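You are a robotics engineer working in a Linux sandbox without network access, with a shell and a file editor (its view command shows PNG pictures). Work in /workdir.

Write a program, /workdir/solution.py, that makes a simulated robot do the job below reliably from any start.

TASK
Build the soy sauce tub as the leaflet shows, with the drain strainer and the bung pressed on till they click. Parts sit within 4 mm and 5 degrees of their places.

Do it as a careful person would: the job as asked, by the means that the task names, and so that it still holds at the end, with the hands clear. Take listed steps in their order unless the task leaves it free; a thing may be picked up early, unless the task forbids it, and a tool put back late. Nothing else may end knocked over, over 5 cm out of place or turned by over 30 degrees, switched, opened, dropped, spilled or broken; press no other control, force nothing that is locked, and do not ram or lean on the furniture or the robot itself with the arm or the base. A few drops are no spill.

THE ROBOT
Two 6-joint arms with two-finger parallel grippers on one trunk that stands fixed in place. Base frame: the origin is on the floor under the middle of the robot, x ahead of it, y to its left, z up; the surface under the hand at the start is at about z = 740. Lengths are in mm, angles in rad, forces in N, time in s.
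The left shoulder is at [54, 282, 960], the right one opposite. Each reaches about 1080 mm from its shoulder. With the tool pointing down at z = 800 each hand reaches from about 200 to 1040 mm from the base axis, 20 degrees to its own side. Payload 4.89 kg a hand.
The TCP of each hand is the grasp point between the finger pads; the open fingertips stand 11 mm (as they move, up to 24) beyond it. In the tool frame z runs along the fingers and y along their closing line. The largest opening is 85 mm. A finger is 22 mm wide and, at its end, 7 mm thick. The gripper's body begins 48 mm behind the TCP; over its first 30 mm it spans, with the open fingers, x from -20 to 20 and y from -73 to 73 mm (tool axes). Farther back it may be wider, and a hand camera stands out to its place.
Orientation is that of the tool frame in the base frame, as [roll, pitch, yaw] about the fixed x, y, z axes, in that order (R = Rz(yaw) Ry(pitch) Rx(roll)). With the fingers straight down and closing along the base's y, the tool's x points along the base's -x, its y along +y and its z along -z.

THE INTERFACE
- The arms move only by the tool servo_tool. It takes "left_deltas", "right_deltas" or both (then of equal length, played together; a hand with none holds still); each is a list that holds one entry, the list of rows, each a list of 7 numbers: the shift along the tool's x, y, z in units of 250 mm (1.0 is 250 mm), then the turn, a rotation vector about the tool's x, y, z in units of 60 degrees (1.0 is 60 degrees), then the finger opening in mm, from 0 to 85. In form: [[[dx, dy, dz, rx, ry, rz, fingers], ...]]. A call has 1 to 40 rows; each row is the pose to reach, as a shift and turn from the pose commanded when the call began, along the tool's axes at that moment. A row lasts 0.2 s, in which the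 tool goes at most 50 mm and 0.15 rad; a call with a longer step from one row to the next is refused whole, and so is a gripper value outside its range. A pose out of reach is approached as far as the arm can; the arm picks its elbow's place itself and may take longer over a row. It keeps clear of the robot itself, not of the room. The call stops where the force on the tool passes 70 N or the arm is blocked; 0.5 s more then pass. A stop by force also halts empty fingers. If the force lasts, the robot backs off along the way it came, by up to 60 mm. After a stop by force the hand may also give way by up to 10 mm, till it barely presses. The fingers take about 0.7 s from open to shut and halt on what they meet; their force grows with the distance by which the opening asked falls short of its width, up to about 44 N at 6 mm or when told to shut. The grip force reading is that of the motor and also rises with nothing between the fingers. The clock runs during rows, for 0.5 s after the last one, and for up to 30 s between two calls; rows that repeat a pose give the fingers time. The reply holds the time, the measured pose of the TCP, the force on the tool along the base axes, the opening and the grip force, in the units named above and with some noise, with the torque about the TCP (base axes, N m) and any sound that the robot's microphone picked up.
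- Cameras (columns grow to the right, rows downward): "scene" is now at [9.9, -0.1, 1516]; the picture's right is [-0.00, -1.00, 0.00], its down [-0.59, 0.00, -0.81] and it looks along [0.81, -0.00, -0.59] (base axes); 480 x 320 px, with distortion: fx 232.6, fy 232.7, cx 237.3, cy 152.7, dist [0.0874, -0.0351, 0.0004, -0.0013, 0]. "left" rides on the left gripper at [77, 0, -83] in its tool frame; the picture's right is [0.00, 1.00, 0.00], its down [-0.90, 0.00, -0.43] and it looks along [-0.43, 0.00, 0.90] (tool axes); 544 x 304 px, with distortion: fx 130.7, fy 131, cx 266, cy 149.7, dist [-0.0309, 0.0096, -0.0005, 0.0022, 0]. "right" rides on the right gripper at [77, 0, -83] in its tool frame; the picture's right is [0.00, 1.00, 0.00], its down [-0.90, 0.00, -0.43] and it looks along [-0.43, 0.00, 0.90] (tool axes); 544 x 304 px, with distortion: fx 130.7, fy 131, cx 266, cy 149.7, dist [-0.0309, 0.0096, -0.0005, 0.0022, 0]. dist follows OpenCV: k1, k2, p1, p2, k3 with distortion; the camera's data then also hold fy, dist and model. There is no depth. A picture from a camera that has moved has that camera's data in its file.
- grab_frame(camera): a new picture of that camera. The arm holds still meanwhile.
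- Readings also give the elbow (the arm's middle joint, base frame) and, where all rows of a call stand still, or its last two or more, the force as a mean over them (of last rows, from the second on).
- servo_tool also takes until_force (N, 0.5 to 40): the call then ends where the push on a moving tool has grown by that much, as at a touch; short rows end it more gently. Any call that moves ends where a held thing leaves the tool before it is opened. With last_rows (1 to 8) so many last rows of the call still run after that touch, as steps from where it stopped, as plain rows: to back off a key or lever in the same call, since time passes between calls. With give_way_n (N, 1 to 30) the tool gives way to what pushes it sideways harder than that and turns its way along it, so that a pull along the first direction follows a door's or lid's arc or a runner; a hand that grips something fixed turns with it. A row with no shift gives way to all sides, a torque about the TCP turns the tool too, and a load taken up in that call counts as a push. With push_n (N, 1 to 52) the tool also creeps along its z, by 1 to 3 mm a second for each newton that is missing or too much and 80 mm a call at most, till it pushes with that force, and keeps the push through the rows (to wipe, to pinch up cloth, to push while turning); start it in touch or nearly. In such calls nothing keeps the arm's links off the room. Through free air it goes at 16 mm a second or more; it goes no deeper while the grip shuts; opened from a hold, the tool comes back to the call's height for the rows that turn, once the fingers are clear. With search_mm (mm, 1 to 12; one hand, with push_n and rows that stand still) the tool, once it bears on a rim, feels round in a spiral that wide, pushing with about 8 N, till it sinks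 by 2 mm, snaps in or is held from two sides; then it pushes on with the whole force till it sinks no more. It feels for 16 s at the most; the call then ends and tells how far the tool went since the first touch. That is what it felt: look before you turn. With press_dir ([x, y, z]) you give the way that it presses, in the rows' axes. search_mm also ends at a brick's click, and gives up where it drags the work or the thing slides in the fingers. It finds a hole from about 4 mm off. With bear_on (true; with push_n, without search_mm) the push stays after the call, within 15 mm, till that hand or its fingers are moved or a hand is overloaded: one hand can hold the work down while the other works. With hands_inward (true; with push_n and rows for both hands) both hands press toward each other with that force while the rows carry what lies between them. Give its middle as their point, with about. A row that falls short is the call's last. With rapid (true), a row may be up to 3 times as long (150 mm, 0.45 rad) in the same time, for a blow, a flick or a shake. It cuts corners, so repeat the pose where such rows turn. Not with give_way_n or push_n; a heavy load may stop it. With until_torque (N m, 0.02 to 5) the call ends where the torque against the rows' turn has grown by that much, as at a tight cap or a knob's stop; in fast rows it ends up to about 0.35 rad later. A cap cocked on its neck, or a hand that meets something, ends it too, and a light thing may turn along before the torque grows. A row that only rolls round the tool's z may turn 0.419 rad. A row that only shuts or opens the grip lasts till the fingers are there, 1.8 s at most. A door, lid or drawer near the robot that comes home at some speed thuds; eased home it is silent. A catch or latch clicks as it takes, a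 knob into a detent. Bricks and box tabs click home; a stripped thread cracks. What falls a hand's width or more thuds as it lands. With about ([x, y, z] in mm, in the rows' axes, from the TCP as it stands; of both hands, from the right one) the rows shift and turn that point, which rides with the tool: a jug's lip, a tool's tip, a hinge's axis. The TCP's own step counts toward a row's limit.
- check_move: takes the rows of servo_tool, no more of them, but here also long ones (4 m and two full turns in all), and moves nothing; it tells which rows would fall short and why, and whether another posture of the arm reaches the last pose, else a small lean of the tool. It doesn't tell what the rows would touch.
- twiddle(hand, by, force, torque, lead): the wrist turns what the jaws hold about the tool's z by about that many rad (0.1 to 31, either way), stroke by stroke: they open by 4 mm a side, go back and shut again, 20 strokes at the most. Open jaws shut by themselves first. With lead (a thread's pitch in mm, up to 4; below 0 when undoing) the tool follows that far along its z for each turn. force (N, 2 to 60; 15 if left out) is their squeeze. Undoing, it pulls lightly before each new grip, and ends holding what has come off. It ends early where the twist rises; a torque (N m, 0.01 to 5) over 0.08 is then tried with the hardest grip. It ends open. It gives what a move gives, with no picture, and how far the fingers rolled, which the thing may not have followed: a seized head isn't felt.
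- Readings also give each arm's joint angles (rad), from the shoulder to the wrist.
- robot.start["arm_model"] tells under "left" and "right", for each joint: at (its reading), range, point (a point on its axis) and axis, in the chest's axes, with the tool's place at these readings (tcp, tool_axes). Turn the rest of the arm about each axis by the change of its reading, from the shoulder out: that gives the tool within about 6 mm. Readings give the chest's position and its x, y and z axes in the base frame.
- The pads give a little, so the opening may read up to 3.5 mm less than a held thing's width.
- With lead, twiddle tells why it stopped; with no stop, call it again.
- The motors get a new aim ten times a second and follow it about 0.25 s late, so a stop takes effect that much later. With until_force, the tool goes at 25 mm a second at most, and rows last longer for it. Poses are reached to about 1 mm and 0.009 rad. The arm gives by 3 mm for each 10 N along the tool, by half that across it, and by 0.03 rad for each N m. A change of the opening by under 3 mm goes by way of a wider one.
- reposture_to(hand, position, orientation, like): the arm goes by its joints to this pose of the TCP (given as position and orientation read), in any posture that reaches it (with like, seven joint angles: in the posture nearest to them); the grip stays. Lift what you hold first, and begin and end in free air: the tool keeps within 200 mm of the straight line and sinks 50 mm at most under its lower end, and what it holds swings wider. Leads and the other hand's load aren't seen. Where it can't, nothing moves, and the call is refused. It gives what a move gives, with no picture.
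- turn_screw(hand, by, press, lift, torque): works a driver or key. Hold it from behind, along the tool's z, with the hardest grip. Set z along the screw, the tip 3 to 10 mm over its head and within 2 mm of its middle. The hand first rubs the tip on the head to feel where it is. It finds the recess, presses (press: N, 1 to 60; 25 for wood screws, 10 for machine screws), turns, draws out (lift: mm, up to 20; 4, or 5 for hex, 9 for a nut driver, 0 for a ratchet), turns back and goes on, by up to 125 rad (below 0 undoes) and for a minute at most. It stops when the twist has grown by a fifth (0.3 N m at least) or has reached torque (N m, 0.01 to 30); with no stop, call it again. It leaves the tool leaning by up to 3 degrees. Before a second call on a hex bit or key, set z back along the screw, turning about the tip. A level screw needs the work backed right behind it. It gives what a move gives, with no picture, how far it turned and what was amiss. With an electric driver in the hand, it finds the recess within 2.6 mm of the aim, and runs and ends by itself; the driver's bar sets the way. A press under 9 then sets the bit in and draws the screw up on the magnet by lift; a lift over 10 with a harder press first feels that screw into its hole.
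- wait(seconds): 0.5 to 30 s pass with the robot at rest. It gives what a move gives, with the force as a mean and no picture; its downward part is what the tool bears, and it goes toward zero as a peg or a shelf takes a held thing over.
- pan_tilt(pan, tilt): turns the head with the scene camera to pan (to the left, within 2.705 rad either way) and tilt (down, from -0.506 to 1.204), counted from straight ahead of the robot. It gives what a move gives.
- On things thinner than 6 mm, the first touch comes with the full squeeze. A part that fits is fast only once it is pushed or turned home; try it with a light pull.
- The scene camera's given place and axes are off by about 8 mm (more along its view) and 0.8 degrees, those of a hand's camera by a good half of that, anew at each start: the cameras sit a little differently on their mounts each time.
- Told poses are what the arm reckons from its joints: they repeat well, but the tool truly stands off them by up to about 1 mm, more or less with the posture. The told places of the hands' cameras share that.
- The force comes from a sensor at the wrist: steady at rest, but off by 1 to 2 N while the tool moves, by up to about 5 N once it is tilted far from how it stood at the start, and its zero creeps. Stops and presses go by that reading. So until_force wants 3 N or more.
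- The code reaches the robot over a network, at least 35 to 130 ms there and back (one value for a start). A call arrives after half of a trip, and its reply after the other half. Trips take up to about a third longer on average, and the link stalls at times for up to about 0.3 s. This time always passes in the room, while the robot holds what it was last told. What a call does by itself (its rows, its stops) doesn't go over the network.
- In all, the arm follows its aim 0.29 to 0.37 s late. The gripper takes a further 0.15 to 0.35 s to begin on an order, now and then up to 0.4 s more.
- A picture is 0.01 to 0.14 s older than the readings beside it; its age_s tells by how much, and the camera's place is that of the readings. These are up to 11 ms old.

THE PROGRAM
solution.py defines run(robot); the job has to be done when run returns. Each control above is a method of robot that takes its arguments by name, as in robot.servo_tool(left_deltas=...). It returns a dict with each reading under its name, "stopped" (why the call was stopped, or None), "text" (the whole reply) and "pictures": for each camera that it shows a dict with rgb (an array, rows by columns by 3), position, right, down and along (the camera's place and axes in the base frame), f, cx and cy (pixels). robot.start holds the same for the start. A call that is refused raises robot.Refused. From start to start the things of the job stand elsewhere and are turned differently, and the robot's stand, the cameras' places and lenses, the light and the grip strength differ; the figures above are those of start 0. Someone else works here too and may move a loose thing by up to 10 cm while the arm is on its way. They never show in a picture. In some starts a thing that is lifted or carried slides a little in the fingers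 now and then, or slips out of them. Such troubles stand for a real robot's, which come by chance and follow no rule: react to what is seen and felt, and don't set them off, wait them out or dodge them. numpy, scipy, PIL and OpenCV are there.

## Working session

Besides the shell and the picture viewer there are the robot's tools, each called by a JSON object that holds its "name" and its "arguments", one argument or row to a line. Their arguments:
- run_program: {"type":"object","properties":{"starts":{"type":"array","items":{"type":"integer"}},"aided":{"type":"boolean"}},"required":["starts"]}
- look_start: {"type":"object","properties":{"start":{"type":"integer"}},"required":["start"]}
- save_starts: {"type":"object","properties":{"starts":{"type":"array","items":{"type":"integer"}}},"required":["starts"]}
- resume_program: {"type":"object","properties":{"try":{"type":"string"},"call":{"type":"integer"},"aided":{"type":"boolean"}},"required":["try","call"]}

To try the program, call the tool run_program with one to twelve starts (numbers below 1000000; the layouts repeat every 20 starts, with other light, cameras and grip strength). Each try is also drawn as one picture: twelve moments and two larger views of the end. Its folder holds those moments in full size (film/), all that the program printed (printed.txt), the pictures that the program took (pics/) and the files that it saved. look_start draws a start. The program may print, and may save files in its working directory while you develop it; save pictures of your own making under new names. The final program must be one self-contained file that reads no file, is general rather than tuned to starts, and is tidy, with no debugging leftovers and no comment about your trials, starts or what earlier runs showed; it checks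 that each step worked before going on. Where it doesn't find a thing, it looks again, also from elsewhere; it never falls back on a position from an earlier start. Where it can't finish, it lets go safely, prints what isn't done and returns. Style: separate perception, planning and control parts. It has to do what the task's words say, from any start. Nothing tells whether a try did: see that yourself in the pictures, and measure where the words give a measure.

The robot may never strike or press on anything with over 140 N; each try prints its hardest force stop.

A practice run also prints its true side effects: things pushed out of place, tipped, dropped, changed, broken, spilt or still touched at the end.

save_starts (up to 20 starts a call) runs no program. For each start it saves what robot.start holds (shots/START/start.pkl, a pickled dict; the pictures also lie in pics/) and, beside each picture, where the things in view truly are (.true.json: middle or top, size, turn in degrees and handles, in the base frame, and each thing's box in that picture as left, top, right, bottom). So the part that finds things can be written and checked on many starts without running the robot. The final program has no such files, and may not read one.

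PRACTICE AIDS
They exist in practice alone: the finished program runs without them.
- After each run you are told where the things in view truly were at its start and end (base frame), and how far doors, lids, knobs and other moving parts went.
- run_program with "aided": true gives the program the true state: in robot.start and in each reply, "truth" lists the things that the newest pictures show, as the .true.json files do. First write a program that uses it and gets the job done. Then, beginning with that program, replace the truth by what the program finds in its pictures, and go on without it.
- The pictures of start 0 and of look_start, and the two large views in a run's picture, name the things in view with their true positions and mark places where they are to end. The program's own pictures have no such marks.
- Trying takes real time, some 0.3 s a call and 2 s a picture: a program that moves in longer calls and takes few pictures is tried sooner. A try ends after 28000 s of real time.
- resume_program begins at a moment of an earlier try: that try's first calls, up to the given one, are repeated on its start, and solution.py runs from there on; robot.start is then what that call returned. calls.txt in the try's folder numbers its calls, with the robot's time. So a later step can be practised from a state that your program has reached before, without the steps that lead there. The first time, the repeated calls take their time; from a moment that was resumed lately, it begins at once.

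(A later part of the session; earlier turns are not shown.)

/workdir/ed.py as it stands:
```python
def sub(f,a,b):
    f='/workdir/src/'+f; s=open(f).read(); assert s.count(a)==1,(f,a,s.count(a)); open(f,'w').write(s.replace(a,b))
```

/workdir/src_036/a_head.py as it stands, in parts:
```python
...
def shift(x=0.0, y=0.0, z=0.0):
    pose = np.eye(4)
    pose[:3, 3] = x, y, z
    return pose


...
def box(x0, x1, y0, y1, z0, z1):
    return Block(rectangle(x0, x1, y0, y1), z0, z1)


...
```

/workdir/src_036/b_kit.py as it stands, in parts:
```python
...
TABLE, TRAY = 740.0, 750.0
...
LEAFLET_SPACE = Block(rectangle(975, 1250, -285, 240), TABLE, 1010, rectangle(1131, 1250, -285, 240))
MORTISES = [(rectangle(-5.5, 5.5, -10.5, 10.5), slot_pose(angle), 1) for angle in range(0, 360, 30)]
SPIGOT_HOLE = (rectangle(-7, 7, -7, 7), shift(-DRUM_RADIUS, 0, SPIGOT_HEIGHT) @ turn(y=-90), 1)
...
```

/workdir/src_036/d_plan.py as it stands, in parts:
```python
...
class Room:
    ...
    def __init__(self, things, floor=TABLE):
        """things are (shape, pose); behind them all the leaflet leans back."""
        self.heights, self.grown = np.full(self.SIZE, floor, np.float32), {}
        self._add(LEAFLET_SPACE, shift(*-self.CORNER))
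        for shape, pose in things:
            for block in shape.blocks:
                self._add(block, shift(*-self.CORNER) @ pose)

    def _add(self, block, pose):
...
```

View /workdir/v/a.png

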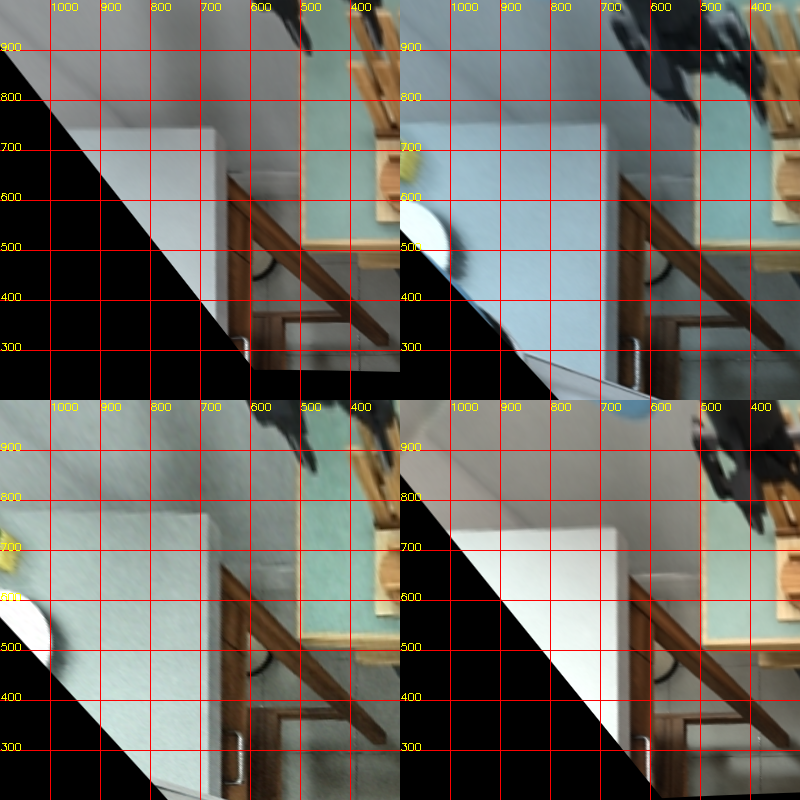

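```bash
cd /workdir
python - <<'E'
from ed import sub
sub('b_kit.py','''MORTISES = [''','''SIDE_TABLE = box(400, 810, 630, 700, TABLE, 840)
MORTISES = [''')
sub('d_plan.py','''        """things are (shape, pose); behind them all the leaflet leans back."""''','''        """things are (shape, pose); behind them all the leaflet leans back, and on their left is a higher table."""''')
sub('d_plan.py','''        self._add(LEAFLET_SPACE, shift(*-self.CORNER))
''','''        for block in (LEAFLET_SPACE, SIDE_TABLE):
            self._add(block, shift(*-self.CORNER))
''')
E
for s in 43 44 47 46; do W=130 ./ev.sh 037_start$s | cut -c1-130 | head -60; done
```

```text
-- 037_start43: The spigot key slipped out of the hand; looking again.
The stave slipped out of the hand; looking again.
The stave is laid down for a better grip; loo
[3 74] == spigot key right [686.7 -409.] 0.00 10 143.70
 DROPPED [727.7 -119.7 826.9] 
 searched spigot key 0.77 [706.3 -272.5 768.] 0.00 177.09 3
[4 98] == spigot key right [706.3 -272.5] 0.00 10 187.40
[7 151] == stave 3 left [818. 211.7] 45.00 11 121.00
 DROPPED [844.6 -115.3 937.8] heard: thud
 searched stave 0.83 [855.3 -8.1 819.7] 89.51 22.94 3
[8 178] == the table left [824.1 28.4] 100.00 36.80 310.90
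 searched stave 0.94 [689.5 455.1 748.3] 89.75 11.21 3
[9 208] == a groove left [641.5 455.2] 70.00 34.60 400.80
[16 314] == stave 9 left [912. 309.1] 0.00 11 600.20
 DROPPED [768. 46.2 937.] heard: thud
 searched stave 0.95 [726.9 26.6 764.1] 90.70 101.08 3
[17 339] == the table left [767.5 52.3] 75.71 40 648.30
 searched stave 0.88 [690.7 454.6 748.2] 89.99 167.63 3
[18 368] == a groove left [701.3 501.4] 60.00 34.60 707.20
[22 426] == stave 12 left [912.8 357.2] 0.00 11 821.60
 DROPPED [851.3 286.6 862.1]
 searched stave 0.86 [985.3 370.2 755.3] 101.62 -177.76 3
[23 450] == the table left [938.8 369.4] 110.00 36.80 864.00
 searched stave 0.93 [791.7 455.3 748.] 89.90 70.90 3
[24 479] == a groove left [743.7 455.] 70.00 34.60 914.40
[28 533] == lid left [698.6 298.] 25.00 12 975.60
 searched lid 0.71 [700. 295.9 766.7] 0.00 -0.31 3
[29 554] == lid left [700. 295.9] 25.00 12 1057.20
[30 568] == bung left [662.4 165.5] 20.00 28 1087.10
 DROPPED [833.3 -52.4 1017.3] heard: thud
 searched bung 0.79 [772.6 97.9 764.7] 178.64 34.85 3
[31 595] == the table left [772.5 97.9] 150.00 28 1141.00
 searched bung 0.84 [790.6 454.9 754.6] 89.62 -82.41 3
[32 625] == bung left [790.7 451.6] 25.00 28 1197.40
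 searched spigot key 0.65 [734.5 -44.6 792.2] 0.00 -6.99 3
-- 037_start44: The drain strainer slipped out of the hand; looking again.
The spigot key isn't seen where it was; looking again.
The stave slipped out of the hand; l
[0 32] == drain strainer right [900.6 -407.5] 10.00 36 26.60
 DROPPED [876.1 -109.9 832.] 
 searched drain strainer 0.57 [889.2 -262.1 763.6] 0.00 63.92 3
 searched drain strainer 0.57 [888.9 -262.4 764.] 0.00 139.67 3
 MISSING ['drain strainer']
 searched drain strainer 0.39 [576.2 90.8 760.1] 112.92 -66.73 3
 searched drain strainer 0.41 [572.2 506.5 756.7] 101.64 -135.98 2
 MISSING ['drain strainer']
 searched drain strainer 0.58 [888.1 -262.7 763.3] 0.00 23.84 3
[1 116] == drain strainer right [888.1 -262.7] 10.00 36 251.70
[4 155] == spigot key right [684. -404.3] 0.00 10 322.90
 searched spigot key 0.63 [685.2 -404.3 767.5] 0.00 0.79 3
[5 175] == spigot key right [685.2 -404.3] 0.00 10 357.80
[8 223] == stave 3 right [818.4 211.1] 50.00 11 450.10
 DROPPED [840.4 97.1 904.6] heard: thud
 searched stave 0.61 [858.7 245.9 775.6] 70.58 -32.20 3
[9 248] == a groove left [881.8 284.8] 30.00 11 499.80
 PICK FAILED [-0. 0.1 -0.2] [-4.2 1.7 -2.3]
 searched stave 0.68 [857. 243.8 775.8] 97.46 -34.44 3
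[10 272] == the table left [827.8 206.1] 112.22 20 548.40
 searched stave 0.87 [695.7 457.8 757.5] 90.27 6.79 3
[11 301] == stave 3 left [699.2 409.9] 60.00 11 606.80
[17 394] == stave 9 left [913.5 306.9] 0.00 11 786.80
 DROPPED [868.5 149.6 967.8] heard: thud
 searched stave 0.74 [878. 119.6 758.1] 92.18 47.31 3
[18 419] == the table left [876.9 167.4] 110.00 34.60 832.50
 searched stave 0.80 [690.7 454.8 748.6] 90.07 178.82 3
[19 448] == a groove left [656.5 488.5] 70.00 34.60 889.50
[26 552] == lid left [699.9 298.] 30.00 12 1054.20
 searched lid 0.67 [700.6 295.3 766.6] 0.00 179.78 3
[27 573] == lid left [700.6 295.3] 30.00 12 1138.60
[29 601] == bung left [663.4 164.8] 20.00 28 1169.60
 searched spigot key 0.68 [764.7 -28.1 791.3] 0.00 -1.47 3
-- 037_start47: The drip dish slipped out of the hand; looking again.
The spigot slipped out of the hand; looking again.
The stave slipped out of the hand; looking ag
[1 45] == drip dish left [736.8 135.] 0.00 48 71.60
 DROPPED [748.2 -53.7 768.9] 
 searched drip dish 0.88 [747.5 -38.1 768.3] 2.55 120.39 3
[2 72] == drip dish right [747.8 -38.1] 0.00 48 146.80
[3 85] == spigot right [786.7 -380.4] 0.00 22 167.80
 DROPPED [751.4 -53.2 796.5] 
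 gone narrow hoop [699.3 -263.4 758.3] 0.26 570 [-0.1 0.7 -0.1 0. 0. -0.4]
 searched narrow hoop 0.63 [712.6 -296.4 758.3] 0.00 -13.39 3
 searched spigot 0.79 [740.7 -94.3 766.2] 0.00 -24.02 3
[4 117] == spigot right [748.9 -97.9] 0.00 22 236.50
[7 160] == stave 2 right [817.3 163.1] 40.00 11 316.60
 DROPPED [917.1 -120.6 974.8] heard: thud
 searched stave 0.67 [939.7 58.7 748.1] 89.48 149.37 3
[8 186] == stave 2 right [817.4 211.1] 50.00 11 353.00
[15 294] == stave 9 left [912.5 307.] 30.00 11 608.90
 DROPPED [800.8 -20.6 938.1] heard: thud
 searched stave 0.72 [676.2 40.9 749.9] 94.30 87.20 3
[16 321] == a groove left [707.6 76.8] 30.00 36.80 670.40
[17 333] == a groove left [707.6 76.8] 70.00 34.60 693.50
[21 392] == stave 11 left [817.1 295.3] 30.00 11 792.10
 NO PLAN stave 12
 searched stave 0.86 [939.5 58.7 747.3] 90.54 126.95 3
 NO PLAN stave 12
[21 392] == DRAG left [939.5 58.7 747.3] [-29. 7.8 0.] 20.00
 searched stave 0.87 [912.5 60.2 748.] 90.46 111.32 3
 NO PLAN stave 12
 searched stave 0.88 [912.6 60.1 747.6] 90.46 111.33 3
 NO PLAN stave 12
[22 432] == DRAG left [912.6 60.1 747.6] [-7.7 2.1 0.] 15.00
 searched stave 0.88 [905.4 59.5 747.7] 90.28 108.34 3
 NO PLAN stave 12
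 searched stave 0.88 [905.9 59.4 747.3] 90.28 108.39 3
 NO PLAN stave 12
[23 472] == DRAG left [905.9 59.4 747.3] [-4.8 1.3 0.] 15.00
 searched stave 0.89 [902.1 56.9 747.4] 90.28 108.30 3
 NO PLAN stave 12
 searched stave 0.89 [901.9 56.7 747.3] 90.28 108.28 3
 NO PLAN stave 12
[24 512] == DRAG left [901.9 56.7 747.3] [-3.5 3.5 0.] 15.00
 searched stave 0.89 [898.8 58. 747.7] 90.05 -77.60 3
 NO PLAN stave 12
 searched stave 0.90 [898.9 57.9 747.4] 90.05 -77.59 3
 NO PLAN stave 12
[25 552] == DRAG left [898.9 57.9 747.4] [4.3 2.5 0.] 15.00
 searched stave 0.86 [903. 58.1 747.6] 90.05 -77.67 3
 NO PLAN stave 12
 searched stave 0.87 [902.8 58.1 747.6] 90.05 -77.73 3
 NO PLAN stave 12
[26 592] == DRAG left [902.8 58.1 747.6] [-4.3 2.5 0.] 15.00
 searched stave 0.84 [899.3 58.2 747.6] 90.05 -78.50 3
 NO PLAN stave 12
 searched stave 0.84 [899.3 58.1 747.4] 90.05 -78.53 3
 NO PLAN stave 12
[27 632] == DRAG left [899.3 58.1 747.4] [-5. 0. 0.] 15.00
 searched stave 0.88 [895.4 56.1 747.5] 90.05 -78.50 3
 NO PLAN stave 12
 searched stave 0.85 [895.3 56.1 747.4] 90.05 -78.56 3
-- 037_start46: The drain strainer slipped out of the hand; looking again.
The drain strainer isn't seen where it was; looking again.
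The spigot slipped out of the ha
[0 32] == drain strainer right [903.2 -412.2] 10.00 36 26.70
 DROPPED [864.4 -60.7 841.3] 
 searched drain strainer 0.63 [880. -205.7 764.1] 3.73 113.37 3
[1 58] == drain strainer right [880.4 -206.5] 50.00 36 116.80
 searched drain strainer 0.48 [880. -205.9 763.7] 3.73 113.55 3
 searched drain strainer 0.55 [880.2 -205.8 764.] 3.73 114.06 3
 MISSING ['drain strainer']
 searched drain strainer 0.33 [577.3 103.9 763.5] 111.69 -38.35 3
 MISSING ['drain strainer']
 searched drain strainer 0.48 [880. -206. 764.3] 3.73 115.19 3
 searched drain strainer 0.54 [880.2 -206.1 764.1] 3.73 115.01 3
[2 138] == drain strainer right [880.6 -206.9] 50.00 36 306.00
[4 167] == spigot right [787.5 -379.6] 0.00 22 333.40
 DROPPED [760. -158.3 828.3] 
 searched spigot 0.89 [770.8 -326.4 760.8] 178.75 72.74 3
[5 192] == the table right [773.5 -317.8] 160.00 22 420.20
 searched spigot 0.80 [689.8 -554.9 779.1] 89.86 -142.31 3
[6 222] == the table right [689.8 -554.9] 35.00 22 476.30
 searched spigot 0.87 [688.9 -555.8 750.7] 0.26 -135.08 3
[7 252] == spigot right [682.5 -562.2] 0.00 22 536.40
[10 293] == stave 2 right [818. 115.7] 30.00 11 587.00
 DROPPED [917.1 -88.2 834.8] 
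 searched stave 0.40 [900.5 157.6 830.4] 172.70 -2.76 3
 searched stave 0.50 [978.6 -139.1 767.3] 85.47 0.30 3
 MISSING ['stave']
 searched stave 0.58 [550.6 15.7 760.1] 105.24 176.55 2
[11 350] == the table left [541.6 60.7] 110.00 36.80 747.30
 before pick 0.13 232 [0.8 -0.9 0.9 -1.3 -1.6 -0.1]
 searched stave 0.25 [581.5 221.9 758.7] 94.03 179.77 3
 searched stave 0.40 [897.8 204.1 825.] 0.00 15.17 3
 MISSING ['stave']
 MISSING ['stave']
 MISSING ['stave']
[12 409] == stave 2 right [817.7 163.8] 40.00 11 854.50
[19 519] == stave 9 left [912.7 307.8] 0.00 11 1098.00
 DROPPED [900.6 257.8 935.8] 
 searched stave 0.84 [872.4 307.1 806.2] 47.16 -0.39 3
 searched stave 0.36 [877.4 -7.5 931.8] 107.88 -142.92 3
 MISSING ['stave']
 searched stave 0.10 [586.5 -564.9 753.3] 89.38 179.91 3
 MISSING ['stave']
 MISSING ['stave']
[20 589] == the table left [906. 307.2] 50.00 36.80 1253.70
 searched stave 0.89 [788.6 454.5 747.7] 90.22 153.06 3
 searched stave 0.70 [788.9 454.6 747.7] 89.69 71.38 3
[21 625] == stave 9 left [912.9 355.] 0.00 11 1339.00
[23 655] == stave 10 left [818. 306.8] 35.00 11 1372.00
 NO PLAN stave 11
 searched stave 0.70 [788.8 454.6 747.6] 89.76 68.20 3
 NO PLAN stave 11
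[23 655] == DRAG left [788.9 454.6 747.7] [16.8 62.8 0.] 0.00
 gone stave [788.8 454.6 747.6] 0.02 590 [0.4 1.9 -0.5 1.3 -0.4 -0.1]
 searched stave 0.91 [805.3 516.6 747.9] 90.37 104.45 3
 searched stave 0.71 [805.8 515.8 750.4] 85.17 42.56 3
[24 702] == a groove left [853.5 516.9] 50.00 34.60 1500.80
 PICK FAILED [0.5 0.6 0.] [1. 1.6 -0.2]
 gone stave [805.3 516.6 747.9] 0.83 692 [0.2 -2. -4. 2.1 -0.3 -0.]
```

```bash
cd /workdir; sed -n 488,697p src/c_see.py
```

```text
            order = np.argsort(-scores)[:keep]
            poses, scores = poses[order], scores[order]
            for _ in range(max(4, 3000 // keep)):
                sizes = step * self.random.normal(0, 1, (keep, 6)) * (self.random.random((keep, 6)) < 0.5)
                moved = poses.copy()
                moved[:, :3, :3] = Rotation.from_rotvec(sizes[:, 3:] / radius).as_matrix() @ poses[:, :3, :3]
                moved[:, :3, 3] += sizes[:, :3] + (poses - moved)[:, :3, :3] @ middle
                tried = self.scores(self.settled(moved, 0.4))
                poses[tried > scores], scores = moved[tried > scores], np.maximum(scores, tried)
        return poses[np.argsort(-scores)]

    def best(self, area):
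        """The best fit within the area, of the likeliest poses and of those that look much like them."""
        kind, poses, guesses = self.kind, self.draw(area, 40000), []
        for pose in self.climb(poses[np.argsort(-self.odds(poses, self.body).mean(1))[:4000]]):
            if len(guesses) < 3 * len(kind.flips) and not any(kind.is_alike(pose, guess, 6, 20) for guess in guesses):
                guesses += [pose @ flip for flip in kind.flips]
        fits = [fit_shape(kind.shape, nearest_views(self.views, middle, 4), pose, (3, 3, 3, 6, 6, 6), (3, 2, 1.5, 1.5),
                          self.solids, shift(*middle)) for pose in guesses for middle in [apply(pose, kind.middle)]]
        scores = self.scores(np.array([fit.pose for fit in fits]))
        merits = scores / 2 + [fit.support for fit in fits]
        self.log = [(merits[k], scores[k], fits[k].support, fits[k].pose) for k in np.argsort(-merits)]
        best = np.argmax(merits)
        return Fit(fits[best].pose, fits[best].support * np.clip(scores[best] / 0.7, 0, 1))


class Bench:
    """What is known of the things on the table."""

    AREA = (580, 990, -640, 520)
    SURE = 0.5

    def __init__(self):
        self.things, self.missed = [], []

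    def the(self, kind):
        return next((thing for thing in self.things if thing.kind is kind), None)

    def loose(self, kind):
        return [thing for thing in self.things if thing.kind is kind and thing.step is None]

    def missing(self):
        return [kind for kind, count in PARTS.items() if sum(thing.kind is kind for thing in self.things) < count]

    def solids(self, without=None):
        return [(thing.kind.shape, thing.pose) for thing in self.things if thing is not without]

    def room(self, without=None):
        return Room(self.solids(without))

    def wary_room(self):
        """The room with space for a stray part on and beside all that is known."""
        room = Room(self.solids(), TRAY + 50)
        room.heights = cv2.dilate(room.heights, np.ones((81, 81), np.uint8)) + 60
        return room

    def put(self, kind, pose):
        """Notes the tub or a tray at that pose, with all that it carries."""
        fixture = self.the(kind)
        if fixture is None:
            self.things.append(Thing(kind, pose))
            return
        for thing in self.things:
            if thing.on is kind:
                thing.pose = pose @ inverse(fixture.pose) @ thing.pose
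        fixture.pose = pose

    def check(self, kind, views):
        """Refines the pose of the tub or a tray as these pictures' arm reckons it; tells whether they show it."""
        fixture = self.the(kind)
        level = upright(*fixture.pose[:2, 3], TABLE, heading(fixture.pose))
        for spread, reaches in (((2, 2, 1, 0.2, 0.2, 0.8), (3, 2, 1.5)), ((8, 8, 1, 0.2, 0.2, 3), (8, 5, 3, 1.5))):
            fit = fit_shape(kind.shape, views, level, spread, reaches, self.solids(fixture))
            note(kind.name[:3], fit.support, difference(level, fit.pose))
            if fit.support >= self.SURE:
                self.put(kind, fit.pose)
                return True
        return False

    def find_tub(self, views):
        """The best fit of the tub bottom, with room for the errors of a camera that isn't calibrated."""
        fits = [fit_shape(TUB.shape, nearest_views(views, pose[:3, 3], 1), pose, (20, 20, 20, 2, 2, 8), (6, 3, 1.5))
                for _, pose in propose(TUB.shape, TUB.colour, shift(z=TABLE), 360, views, self.AREA, 3)]
        best = best_of(fits)
        return Fit(face_front(nearest_views(views, best.pose[:3, 3], 1), best.pose).pose, best.support)

    def find_tray(self, kind, views):
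        """The best fit of a tray that faces the robot. The stave tray's edges are taken to be hidden by a full rack."""
        fits, others = [], self.solids()
        for _, found in propose(BOARD, PINE, shift(z=TABLE), 180, views, self.AREA, 5):
            pose = upright(*found[:3, 3], wrapped(heading(found), 180))
            if all(np.linalg.norm(thing.middle - pose[:3, 3]) > 250 for thing in self.things if thing.kind in TRAYS):
                staves = [(STAVE.shape, place) for place in rack_places(pose) if kind is STAVE_TRAY]
                fits.append(fit_shape(kind.shape, nearest_views(views, pose[:3, 3] + (0, 0, 300), 4, False), pose,
                                      (5, 5, 1, 0, 0, 2), (4, 2.5, 1.5), others + staves))
        note("tray", np.array([fit.support for fit in fits]) * 100)
        return best_of(fits)

    def follow(self, kind, views):
        """Finds the tub or a tray anew, where the pictures show clearly that it has been moved."""
        fixture, fits = self.the(kind), []
        near = nearest_views(views, fixture.middle, 4, within=380)
        if not near:
            return
        shape, symmetry, yaw = (TUB.shape, 360, heading(fixture.pose)) if kind is TUB else (BOARD, 180, 0)
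        found = propose(shape, kind.colour, shift(z=TABLE), symmetry, near, around(fixture.pose[:2, 3], 120), 4)
        for pose, doubt in [(fixture.pose, 0.1), (fixture.pose, 4)] + [(pose, 4) for _, pose in found]:
            pose = upright(*pose[:2, 3], TABLE, yaw + wrapped(heading(pose) - yaw, 180))
            load = [(thing.kind.shape, pose @ inverse(fixture.pose) @ thing.pose if thing.on is kind else thing.pose)
                    for thing in self.things if thing is not fixture]
            spread = doubt * np.array([1, 1, 0.1, 0, 0, 0.5])
            fits.append(fit_shape(kind.shape, near, pose, spread, (4, 2.5, 1.5), load))
        fits[0].support += 0.1
        fits[1].support += 0.04
        note("follow", kind.name, np.array([fit.support for fit in fits]) * 100, difference(fixture.pose, best_of(fits).pose))
        if best_of(fits).support > 0.6:
            self.put(kind, best_of(fits).pose)

    def review(self, views):
        """Forgets the loose parts that the pictures don't bear out, and gives them back."""
        gone = []
        for thing in [thing for kind in PARTS for thing in self.loose(kind)]:
            fit = self.refit(thing, nearest_views(views, thing.middle, 3, within=330))
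            if fit.count > 40 and (fit.support < 0.4 or not thing.kind.is_alike(thing.pose, fit.pose, 5, 6)):
                note("gone", thing.kind.name, thing.middle, fit.support, fit.count, difference(thing.pose, fit.pose))
                gone.append(thing)
        self.things = [thing for thing in self.things if thing not in gone]
        return gone

    def refit(self, thing, views):
        """Fits a loose part near where it was last seen."""
        askew = not thing.stands
        return examine(thing.kind, thing.pose, views, self.solids(thing),
                       (2, 2, 0.3, askew, askew, 0 if thing.racked else 2), 0.45)

    def sits(self, thing, views, tolerance=4, bar=0.45):
        """Whether the pictures show a part on the place where it has been put, with a support above the bar.
        For one that another part goes into, notes where in its play it sits."""
        play = {SPIGOT: (2, 0.5, 0.5, 1, 1, 1), KEY: (1, 1, 1, 1, 1, 4), LID: (2, 2, 1, 1, 1, 4),
                BUNG: (2, 2, 1, 1, 1, 0)}
        fit = fit_shape(thing.kind.shape, views, thing.pose, play.get(thing.kind, np.ones(6)), (3, 3, 2, 1.5),
                        self.solids(thing))
        note("after", thing.kind.name, fit.support, fit.count, difference(thing.pose, fit.pose))
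        if fit.support < bar or not thing.kind.is_alike(thing.pose, fit.pose, tolerance, tolerance):
            return False
        if thing.kind in (SPIGOT, LID):
            thing.pose = thing.pose @ shift(*difference(thing.pose, fit.pose)[:2])
        return True

    def stock_rack(self, views):
        """Adds the staves that the pictures show at the evenly spaced places in the grooves."""
        staves = [Thing(STAVE, pose, STAVE_TRAY) for pose in rack_places(self.the(STAVE_TRAY).pose)
                  if not any(clash(STAVE, pose, STAVE.shape, stave.pose) for stave in self.loose(STAVE))]
        self.things += staves
        for stave in staves:
            fit = examine(STAVE, stave.pose, nearest_views(views, stave.middle, 4), self.solids(stave),
                          (0.5, 2, 0.5, 0, 0, 0))
            note("rack", fit.support, difference(stave.pose, fit.pose))
            if fit.support < 0.4:
                self.things.remove(stave)
            elif abs(difference(stave.pose, fit.pose)[1]) > 3:
                stave.pose = fit.pose

    def find(self, kind, views):
        """The best fit of a part that stands as it is laid out, on a tray or the table, and isn't known yet."""
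        solids, room, merits = self.solids(), self.room(), {Fit(None, 0.0): 0.0}
        for rest in (raised(kind.laid_out, TRAY), raised(kind.laid_out, TABLE)):
            for score, pose in propose(kind.shape, kind.colour, rest, kind.symmetry, views, self.AREA, 6):
                near = nearest_views(views, apply(pose, kind.middle), 6)
                if (colour_match(kind, pose, near, solids) > 0.3
                        and not any(clash(kind, raised(pose, 2), *solid) for solid in solids)):
                    fit = examine(kind, pose, near[:3], solids)
                    if room.bears(apply(fit.pose, kind.skin)):
                        merits[fit] = fit.support + score / 4
        return max(merits, key=merits.get)

    def identify(self, kind, views, area, hints):
        """The best fit of a missing part in the area, however it lies. hints are poses in which it may well be; they
        and an upright pose are preferred where they fit about as well. It counts for less where a pick failed."""
        free = Hunt(kind, views, self).best(area)
        hints = [pose for pose in hints for x, y, _ in [apply(pose, kind.middle)]
                 if area[0] < x < area[1] and area[2] < y < area[3]]
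        if kind in HOOPS and tilt(free.pose) > 90:
            free.pose = free.pose @ shift(z=2 * kind.middle[2]) @ turn(x=180)
        if tilt(free.pose) < 20:
            level = upright(*apply(free.pose, kind.middle), heading(free.pose)) @ shift(*-kind.middle)
            hints = hints + [raised(level, -self.room().spare(apply(level, kind.skin), -2).min())]
        fits = [examine(kind, pose, nearest_views(views, apply(pose, kind.middle), 4), self.solids(),
                        (2, 2, 0.5, 0, 0, 2)) for pose in hints]
        hinted = best_of(fit for fit in fits if fit.count > 40)
        note("identify", kind.name, "free", free.support, apply(free.pose, kind.middle), tilt(free.pose), "hints", np.array([fit.support for fit in fits]) * 100)
        best = hinted if hinted.support > max(free.support - 0.06, 0) else free
        middle = apply(best.pose, kind.middle)
        best.support *= 0.9 ** sum(thing.kind is kind and np.linalg.norm(thing.middle - middle) < 12
                                   for thing in self.missed)
        return best

    def add(self, kind, pose):
        """Notes a loose part, and the tray that it lies on. A stave that stands in a groove is in line with it."""
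        thing = Thing(kind, pose)
        for tray in map(self.the, TRAYS):
            local = inverse(tray.pose) @ pose
            if np.all(np.abs(apply(local, kind.middle)[:2]) < (165, 145)):
                thing.on = tray.kind
            for groove in GROOVES:
                place = upright(groove, local[1, 3], GROOVE_TOP, 180 * round(heading(local) / 180))
                if kind is STAVE and thing.on is tray.kind is STAVE_TRAY and kind.is_alike(local, place, 4, 6):
                    thing.pose = tray.pose @ place
        self.things.append(thing)
        return thing
```

```bash
cd /workdir; f() { awk -v a="^checkpoint $2 " -v b="^checkpoint $3 " '$0~a{p=1} $0~b{p=0} p' runs/037_start$1/log.txt | grep -v "^  view" | sed -E 's/ +/ /g' | cut -c1-170; }; f 42 26 27; echo; f 43 4 5; f 43 28 30; f 43 33 36; echo; f 44 26 28; f 46 20 21 | grep -A3 -B3 searched
```

```text
checkpoint 26 call 558
== lid left [639.1 355.7] 25.00 12 1128.80
before pick 0.78 339 [ 1.9 -0.5 -0. 0. -0. 0.6]
gripped 12.10 [-0. 0.1 0.2] [ 0.8 -0.5 -0.1]
lifted True 18.80 [ 0.7 -0.5 -2. ]
in hand 0.72 [-0.1 -0.1 0.3 0.2 -0.2 0.5]
tub 0.70 [ 0.3 -0.6 0. -0.1 -0.1 0.6]
mouth 4 [-0.1 0.4 0.2] [ 0.5 -0.4 -1.5]
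push 5 -0.74 [ 0.2 0.4 -0.7] [ 0.5 -0.6 0.1]
tub 0.66 [-0.2 -0.1 -0.2 -0.1 -0.1 0.1]
 truth narrow hoop [ 0.6 -1.7 -29.8] 13.46 [147.0, 147.0, 16.0] tub [0.2 0.2 0.3]
after lid 0.76 334 [ 0.6 0.8 -0.4 0.3 -0.5 0.2]

checkpoint 4 call 98
== spigot key right [ 706.3 -272.5] 0.00 10 187.40
before pick 0.94 65 [-0.2 -0.6 -0. 0. 0. -0.3]
gripped 9.90 [-0.1 0.2 0.1] [-0.2 -0.8 1.1]
lifted True 18.90 [-0.2 -0.7 0.1]
tub 0.88 [ 1.1 -0.2 0.2 0. 0.1 -0.1]
mouth 4 [-1.2 -0.2 0. ] [-0.3 -0.6 0.7]
push 5 20.65 [-1.1 -0.1 20.6] [ 0.1 -0.5 2.2]
push 8 20.65 [-1.1 -0. 20.6] [ 0.2 -0.4 2.3]
STOP stopped in row 2 (right hand): it sank and bears again, or is held from two sides; the commanded pose is now the measured one [-0.1 -0.2 2. ]
SEARCH [-1.2 -0.3 2.8] [-0.1 -0.2 2. ] the right tool went since the first touch: [-0.2, -0.2, -17.6] | stopped in row 2 (right hand): it sank and bears again, or is held
push 5 2.85 [-1.3 -0.3 2.8] [-0.5 -0.5 1.9]
push 8 2.75 [-1.3 -0.3 2.7] [-0.1 -0.4 2.1]
tub 0.92 [-0.4 0.1 0.4 0. 0.1 0. ]
 truth drip dish [ 20.8 0.7 -30.5] -179.66 [48.0, 48.0, 14.0] tub [-0.8 -0.1 -0.4]
after spigot key 0.51 65 [ 1.4 -0.3 -0.7 -0.3 0.3 -2. ]
checkpoint 28 call 533
== lid left [698.6 298. ] 25.00 12 975.60
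before pick 0.55 350 [ 2. 0.7 0.8 -0. 0. 0.2]
follow tub bottom [56.5 66.5 50.6 49.6 51.2 45.7] [-0.3 -2.4 0.1 0. -0.1 0.1]
follow stave tray [84.4 91.4 87.3 46.2 41.6 44. ] [ 1.3 -2. 0.8 -0.1 -0.1 -0.1]
identify lid free 0.75 [699.7 295.8 766.6] 0.57 hints [74.5 74.3]
identify lid free 0.79 [700.1 295.9 766.7] 0.15 hints [79.1 78.8 78.9]
searched lid 0.71 [700. 295.9 766.7] 0.00 -0.31 3
checkpoint 29 call 554
== lid left [700. 295.9] 25.00 12 1057.20
before pick 0.76 349 [-0.5 0. -0. 0. 0. 0.3]
gripped 12.00 [ 0.5 -0.4 -0.1] [ 1.3 -0.2 0.2]
lifted True 18.89 [ 0.3 -0.3 -1.6]
in hand 0.78 [-0.3 -0.9 0.3 -0. 0.6 0.3]
tub 0.66 [ 0.4 0.4 -0.4 -0.1 -0.2 -0.1]
mouth 4 [-0.1 0.3 0.1] [0.2 1.7 0.3]
push 5 0.50 [-0.1 0.3 0.5] [0.4 2.1 2. ]
tub 0.63 [ 0.3 0.2 -0.3 -0. -0.1 0. ]
 truth narrow hoop [ 0.1 -2.9 -29.7] -165.70 [147.0, 147.0, 16.0] tub [-0.4 2.2 0.4]
after lid 0.80 352 [-0.3 -0.5 -0.2 -0.1 0.4 0.1]
checkpoint 33 call 640
tub 0.78 [-1.6 0.9 -0.8 0.1 -0.1 0.7]
after bung 0.92 71 [-1.9 2.2 1.7 -0.2 0.7 -0. ]
after lid 0.71 303 [-2. 1.6 0.4 0.3 0.7 -0.3]
after narrow hoop 0.53 135 [ 0.4 -0.1 -0.2 -0.8 0. -0. ]
tub 0.73 [ 2.5 -0.6 -0.3 0.2 -0. -0.2]
after spigot key 0.79 77 [ 1.2 0.3 -1.9 0.4 1.2 7.8]
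follow tub bottom [74.3 87.7 83.5 40.9 40.4 41.9] [-2. -0.2 0.5 -0.2 0. 0.1]
identify spigot key free 0.67 [912.3 219.2 769.4] 64.91 hints [68.6 68.6]
identify spigot key free 0.00 [761.8 -73.2 824.9] 8.90 hints [64.8 64.8 62.6 45.8]
searched spigot key 0.65 [734.5 -44.6 792.2] 0.00 -6.99 3
checkpoint 34 call 663
tub 0.74 [-0.4 0.6 -0.8 0.1 -0.1 0.1]
after bung 0.94 70 [-2. 2.2 1.7 -0.1 0.8 0. ]
after lid 0.73 291 [-0.2 -0.1 0.2 -0. 0.7 0.3]
after narrow hoop 0.55 145 [-0. 0.2 0.4 -0.2 0.3 0.1]
tub 0.75 [ 2.4 -0.7 -0.3 0.1 -0. -0.2]
after spigot 0.79 105 [-1.7 -0.4 -0.6 -0.6 -1.9 1.7]
after drip dish 0.95 108 [-1.6 0.3 -0.1 0.7 -0.9 0. ]
after broad hoop 0.78 111 [-0.5 0.7 0.5 -0. 0.6 -0.1]

checkpoint 26 call 552
== lid left [699.9 298. ] 30.00 12 1054.20
before pick 0.59 352 [ 1.3 1. 0.6 -0. 0. 0.2]
follow tub bottom [59.4 76.5 68.9 43.7 38.2 42.4] [-0.5 -2.3 -0.5 -0. -0.1 -0. ]
follow stave tray [81.4 92.5 88.1 41.3 44.1 44.2] [ 1.2 -2.6 0.5 -0. -0.1 0.1]
identify lid free 0.68 [700. 294.6 766.9] 1.48 hints [67.7 68.2]
identify lid free 0.74 [700.7 295.2 766.6] 0.15 hints [73.7 74.4 74.2]
searched lid 0.67 [700.6 295.3 766.6] 0.00 179.78 3
checkpoint 27 call 573
== lid left [700.6 295.3] 30.00 12 1138.60
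before pick 0.73 352 [ 0.6 0. -0. 0. 0. 0.4]
gripped 12.00 [ 0.1 -0.2 0.3] [-2.8 2.3 0.4]
lifted True 19.20 [-3.2 1.7 -2.6]
in hand 0.78 [ 0.7 0.3 0.6 0.2 -0.5 0.1]
tub 0.67 [ 0.3 -0.2 -0.8 0.2 -0.3 -0.4]
mouth 4 [ 0.7 0.8 -0.2] [ 0.2 -1.9 0.2]
push 5 1.06 [0.8 0.7 1.1] [ 0.8 -1.5 1.3]
push 8 1.06 [0.7 0.8 1.1] [ 0.6 -1.5 1.6]
tub 0.71 [ 0. -0. -0.8 0.2 -0.3 -0.1]
 truth narrow hoop [ 0.3 2.8 -29.2] 16.50 [147.0, 147.0, 16.0] tub [-0.2 2.9 1. ]
after lid 0.74 354 [ 1.4 0.9 0.6 -0.2 -0.4 0.1]
follow stave tray [89.1 90.7 86.4 43.7 47. 48. ] [ 0.6 -1.1 -0.6 0. 0. 0.1]
identify stave free 0.87 [788.2 454.5 748.8] 89.91 hints [85.9]
identify stave free 0.89 [788.7 454.5 747.6] 89.91 hints [88.7 88.9]
searched stave 0.89 [788.6 454.5 747.7] 90.22 153.06 3
identify stave free 0.75 [788.8 454.5 747.7] 89.96 hints []
identify stave free 0.70 [788.9 454.6 747.7] 89.69 hints [0.]
searched stave 0.70 [788.9 454.6 747.7] 89.69 71.38 3
```

```bash
cd /workdir; cat > x/tr.py <<'E'
import pickle,sys,os
run,name=sys.argv[1],sys.argv[2]
last=None;n=0
while os.path.exists(f'runs/{run}/v{n}.pkl'):
    p=pickle.load(open(f'runs/{run}/v{n}.pkl','rb')); t=p.get('truth') or []
    t=t['things'] if isinstance(t,dict) else t
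    d={x['name']:x for x in t}
    if name in d:
        cur=([round(c) for c in d[name]['centre']],round(d[name]['yaw']), 'tub bottom' in d and ([round(c) for c in d['tub bottom']['centre']],round(d['tub bottom']['yaw'])))
        if cur[:2]!=last: print(n,cur)
        last=cur[:2]
    n+=1
E
python x/tr.py 037_start43 "tap key" | tail -12; echo; python x/tr.py 037_start42 "tub lid" | tail -8; echo;  python x/tr.py 037_start44 "tub lid" | tail -5; grep -h "after spigot key" runs/03[37]*/log.txt | sed -E 's/ +/ /g'; grep -n -E "^checkpoint|^==" runs/037_start42/log.txt | tail -3;  awk '/^checkpoint 32 /{p=1} p' runs/037_start42/log.txt | sed -E 's/ +/ /g' | cut -c1-170
```

```text
after spigot key 0.60 65 [-1.1 0.8 -0.5 -0. -0.4 -1. ]
after spigot key 0.71 78 [-0.7 0.3 -1.3 -0.3 -0.5 -0.8]
after spigot key 0.65 65 [-0.3 0.5 -0.4 0.5 -0.1 0.5]
after spigot key 0.79 78 [ 0.7 -1.5 -0.7 0. -0.6 0.6]
after spigot key 0.71 65 [-0.9 1.3 -0.9 0.3 -0.3 1.3]
after spigot key 0.80 64 [-0.4 -0.8 -0.9 0. -0.4 2.7]
after spigot key 0.65 65 [-0.4 0.6 -0.5 0.2 -0.1 0.6]
after spigot key 0.71 78 [-0.9 -0.8 -2.1 -0.1 -0.9 -0.4]
after spigot key 0.68 65 [-0.6 0.5 -0.6 0.6 -0.2 -0.6]
after spigot key 0.63 78 [-1.8 1.7 -1.1 0.1 -0.9 1.3]
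after spigot key 0.69 65 [-0.1 1.2 -1.1 0.2 -0. 0.4]
after spigot key 0.63 78 [-1.4 0.6 -0.6 0.6 -0.6 2.4]
after spigot key 0.74 65 [ 0.1 0.5 -0.2 0.3 -0.2 -0.3]
after spigot key 0.83 78 [ 0. -0.9 -1. 0. -0.9 0.5]
after spigot key 0.71 65 [-0.3 0.7 -0.4 0.1 -0.2 0. ]
after spigot key 0.78 78 [-0.1 -0.4 -1.1 -0.3 -0.8 0.6]
after spigot key 0.65 65 [-0.3 0.6 -0.3 0.3 -0.1 -0.2]
after spigot key 0.82 65 [ 1.1 0.5 -1. -0.9 0.7 2.5]
after spigot key 0.55 65 [ 0.4 1.1 -0.8 -0.1 0.2 -0.7]
after spigot key 0.74 78 [-0.5 -0.2 -1. -0.7 -0.6 -0.7]
after spigot key 0.80 65 [-0.3 0.8 -0.6 0.2 0. 0.5]
after spigot key 0.68 65 [-0.7 0.8 0.1 -0.2 0.1 0.1]
after spigot key 0.73 78 [-0.3 -0.9 -1.2 -0.2 -0.9 -0.3]
after spigot key 0.51 65 [ 1.4 -0.3 -0.7 -0.3 0.3 -2. ]
after spigot key 0.79 77 [ 1.2 0.3 -1.9 0.4 1.2 7.8]
after spigot key 0.62 65 [-2.1 -0.7 -0.5 -0.4 -0.6 -0.5]
after spigot key 0.32 78 [-0.6 1.7 0.6 -0.8 0.2 3.6]
after spigot key 0.82 65 [-0.8 0.6 -0.6 0.2 -0.3 0.4]
after spigot key 0.52 65 [-1.4 0.7 -0.3 -0.2 -0.4 -1.6]
after spigot key 0.68 65 [-0.4 0.7 -0.2 -0.1 -0.1 0.5]
after spigot key 0.68 78 [-1.1 0.5 -0.9 0.1 -0.9 -0.1]
after spigot key 0.69 65 [ 0.2 0.5 -0.5 0.4 -0. -1.3]
after spigot key 0.79 78 [-0.1 -0.6 -1.2 -0.1 -0.4 -0.6]
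740:checkpoint 32 call 738
741:== bung left [795.3 459.6] 50.00 28 1522.10
760:checkpoint 33 call 754
checkpoint 32 call 738
== bung left [795.3 459.6] 50.00 28 1522.10
 view 225 1527.40
before pick 0.85 92 [0. 0. 0.6 1.4 0. 0.1]
gripped 27.50 [ 0.1 -0.4 0.3] [-0.7 2.4 3.3]
lifted True 18.89 [-0.8 1.9 2.7]
 view 226 1539.20
in hand 0.71 [ 0.2 -0.5 1. -0.6 -0.6 -0. ]
tub 0.80 [0.3 0.1 0. 0.1 0. 0.1]
mouth 4 [0.6 0.1 0. ] [-0.1 -1.3 -0.5]
push 9 12.12 [ 0.5 0. 12.1] [ 0.5 -2.1 0.9]
push 15 10.92 [ 0.3 -0.4 10.9] [ 0.6 -2. 1.1]
SEARCH [ 0.7 -4.6 5.3] [0. 0.5 4.2] the left tool went since the first touch: [0.7, -4.7, -5.4] | hardest press of base, trunk or arm so far: 95 N | stops so far: 25
push 9 2.83 [ 1.1 -4.8 2.8] [ 0.3 -1.1 0.2]
heard snap
push 15 0.63 [ 1. -5. 0.6] [-0.8 0.5 12.2]
 view 227 1568.10
tub 0.90 [ 0.1 -0.5 -0.6 0. -0.1 -0. ]
 truth narrow hoop [ 2. -0.8 -30.7] 92.00 [147.0, 147.0, 16.0] tub [ 0.1 -0.9 0.6]
after bung 0.58 71 [ 1.1 1.8 1.9 0.1 -1.2 -0. ]
checkpoint 33 call 754
 view 228 1575.90
tub 0.79 [-1.6 -0.3 -0.5 0. -0.1 -0.1]
after bung 0.74 70 [4. 2.2 1.7 1.5 1.4 0. ]
after lid 0.72 323 [ 1.2 -1.4 0.8 -0.9 -0.1 3.3]
after narrow hoop 0.62 108 [ 0.5 0. -0.8 -0.8 -0.8 -0.3]
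 view 229 1579.30
tub 0.75 [ 2. -0.2 -0.4 0.1 -0. -0.2]
after spigot key 0.73 78 [-0.3 -0.9 -1.2 -0.2 -0.9 -0.3]
after spigot 0.85 104 [-0.9 -0.4 -0.4 -0.5 -1.8 0.9]
after drip dish 0.95 111 [-1.7 0. 0.3 0.5 -0.8 0. ]
after broad hoop 0.77 114 [-1. 0.4 0.5 -0.5 0.5 -0. ]
```

```bash
cd /workdir; python - <<'E'
import pickle
for n in (5,100,227):
    p=pickle.load(open(f'runs/037_start42/v{n}.pkl','rb')); t=p.get('truth'); print(type(t), str(t)[:900])
E
```

```text
<class 'list'> [{'name': 'tub bottom', 'centre': [824.0, -30.0, 780.0], 'size': [176.0, 248.0, 81.0], 'yaw': -95.0, 'tilt': 0, 'foot_top_z': [740.0, 821.0]}, {'name': 'stave', 'centre': [820.0, 355.0, 812.0], 'size': [37.0, 16.0, 124.0], 'yaw': -90.0, 'tilt': 0, 'foot_top_z': [750.0, 874.0]}, {'name': 'stave', 'centre': [820.0, 307.0, 812.0], 'size': [37.0, 16.0, 124.0], 'yaw': -90.0, 'tilt': 0, 'foot_top_z': [750.0, 874.0]}, {'name': 'stave', 'centre': [820.0, 259.0, 812.0], 'size': [37.0, 16.0, 124.0], 'yaw': -90.0, 'tilt': 0, 'foot_top_z': [750.0, 874.0]}, {'name': 'stave', 'centre': [820.0, 211.0, 812.0], 'size': [37.0, 16.0, 124.0], 'yaw': -90.0, 'tilt': 0, 'foot_top_z': [750.0, 874.0]}, {'name': 'stave', 'centre': [820.0, 163.0, 812.0], 'size': [37.0, 16.0, 124.0], 'yaw': -90.0, 'tilt': 0, 'foot_top_z': [750.0, 874.0]}, {'name': 'stave', 'centre': [820.0, 115.0, 812.0], 'size': [37.0, 16.0, 124.0
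<class 'list'> [{'name': 'tub bottom', 'centre': [824.0, -33.0, 780.0], 'size': [176.0, 248.0, 81.0], 'yaw': -94.0, 'tilt': 0, 'foot_top_z': [740.0, 821.0]}, {'name': 'stave', 'centre': [855.0, -101.0, 860.0], 'size': [37.0, 16.0, 124.0], 'yaw': 176.0, 'tilt': 0, 'foot_top_z': [798.0, 922.0]}, {'name': 'stave', 'centre': [820.0, 307.0, 812.0], 'size': [37.0, 16.0, 124.0], 'yaw': -90.0, 'tilt': 0, 'foot_top_z': [750.0, 874.0]}, {'name': 'stave', 'centre': [820.0, 259.0, 812.0], 'size': [37.0, 16.0, 124.0], 'yaw': -90.0, 'tilt': 0, 'foot_top_z': [750.0, 874.0]}, {'name': 'stave', 'centre': [888.0, -94.0, 860.0], 'size': [37.0, 16.0, 124.0], 'yaw': -154.0, 'tilt': 0, 'foot_top_z': [798.0, 922.0]}, {'name': 'stave', 'centre': [914.0, -72.0, 860.0], 'size': [37.0, 16.0, 124.0], 'yaw': -124.0, 'tilt': 0, 'foot_top_z': [798.0, 922.0]}, {'name': 'stave', 'centre': [926.0, -40.0, 860.0], 'size': [37.0, 16.0, 12
<class 'list'> [{'name': 'tub bottom', 'centre': [824.0, -33.0, 780.0], 'size': [176.0, 248.0, 81.0], 'yaw': -94.0, 'tilt': 0, 'foot_top_z': [740.0, 821.0]}, {'name': 'stave', 'centre': [855.0, -101.0, 860.0], 'size': [37.0, 16.0, 124.0], 'yaw': 176.0, 'tilt': 0, 'foot_top_z': [798.0, 922.0]}, {'name': 'stave', 'centre': [823.0, -90.0, 860.0], 'size': [37.0, 16.0, 124.0], 'yaw': 147.0, 'tilt': 1, 'foot_top_z': [798.0, 922.0]}, {'name': 'stave', 'centre': [801.0, -63.0, 860.0], 'size': [37.0, 16.0, 124.0], 'yaw': 116.0, 'tilt': 0, 'foot_top_z': [798.0, 922.0]}, {'name': 'stave', 'centre': [888.0, -95.0, 860.0], 'size': [37.0, 16.0, 124.0], 'yaw': -154.0, 'tilt': 0, 'foot_top_z': [798.0, 922.0]}, {'name': 'stave', 'centre': [914.0, -72.0, 860.0], 'size': [37.0, 16.0, 124.0], 'yaw': -124.0, 'tilt': 0, 'foot_top_z': [798.0, 922.0]}, {'name': 'stave', 'centre': [926.0, -40.0, 860.0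], 'size': [37.0, 16.0, 12
```

```bash
cd /workdir; python - <<'E'
import pickle,os,collections
for run in ('037_start42','037_start43'):
  n=0; c=collections.Counter()
  while os.path.exists(f'runs/{run}/v{n}.pkl'):
    p=pickle.load(open(f'runs/{run}/v{n}.pkl','rb')); t=p.get('truth') or []
    c.update({x['name'] for x in t}); n+=1
  print(n,c)
E
```

```text
230 Counter({'drip dish': 230, 'stave': 230, 'narrow hoop': 230, 'tub bottom': 230, 'broad hoop': 230})
190 Counter({'drip dish': 190, 'stave': 190, 'narrow hoop': 190, 'tub bottom': 190, 'broad hoop': 190})
```

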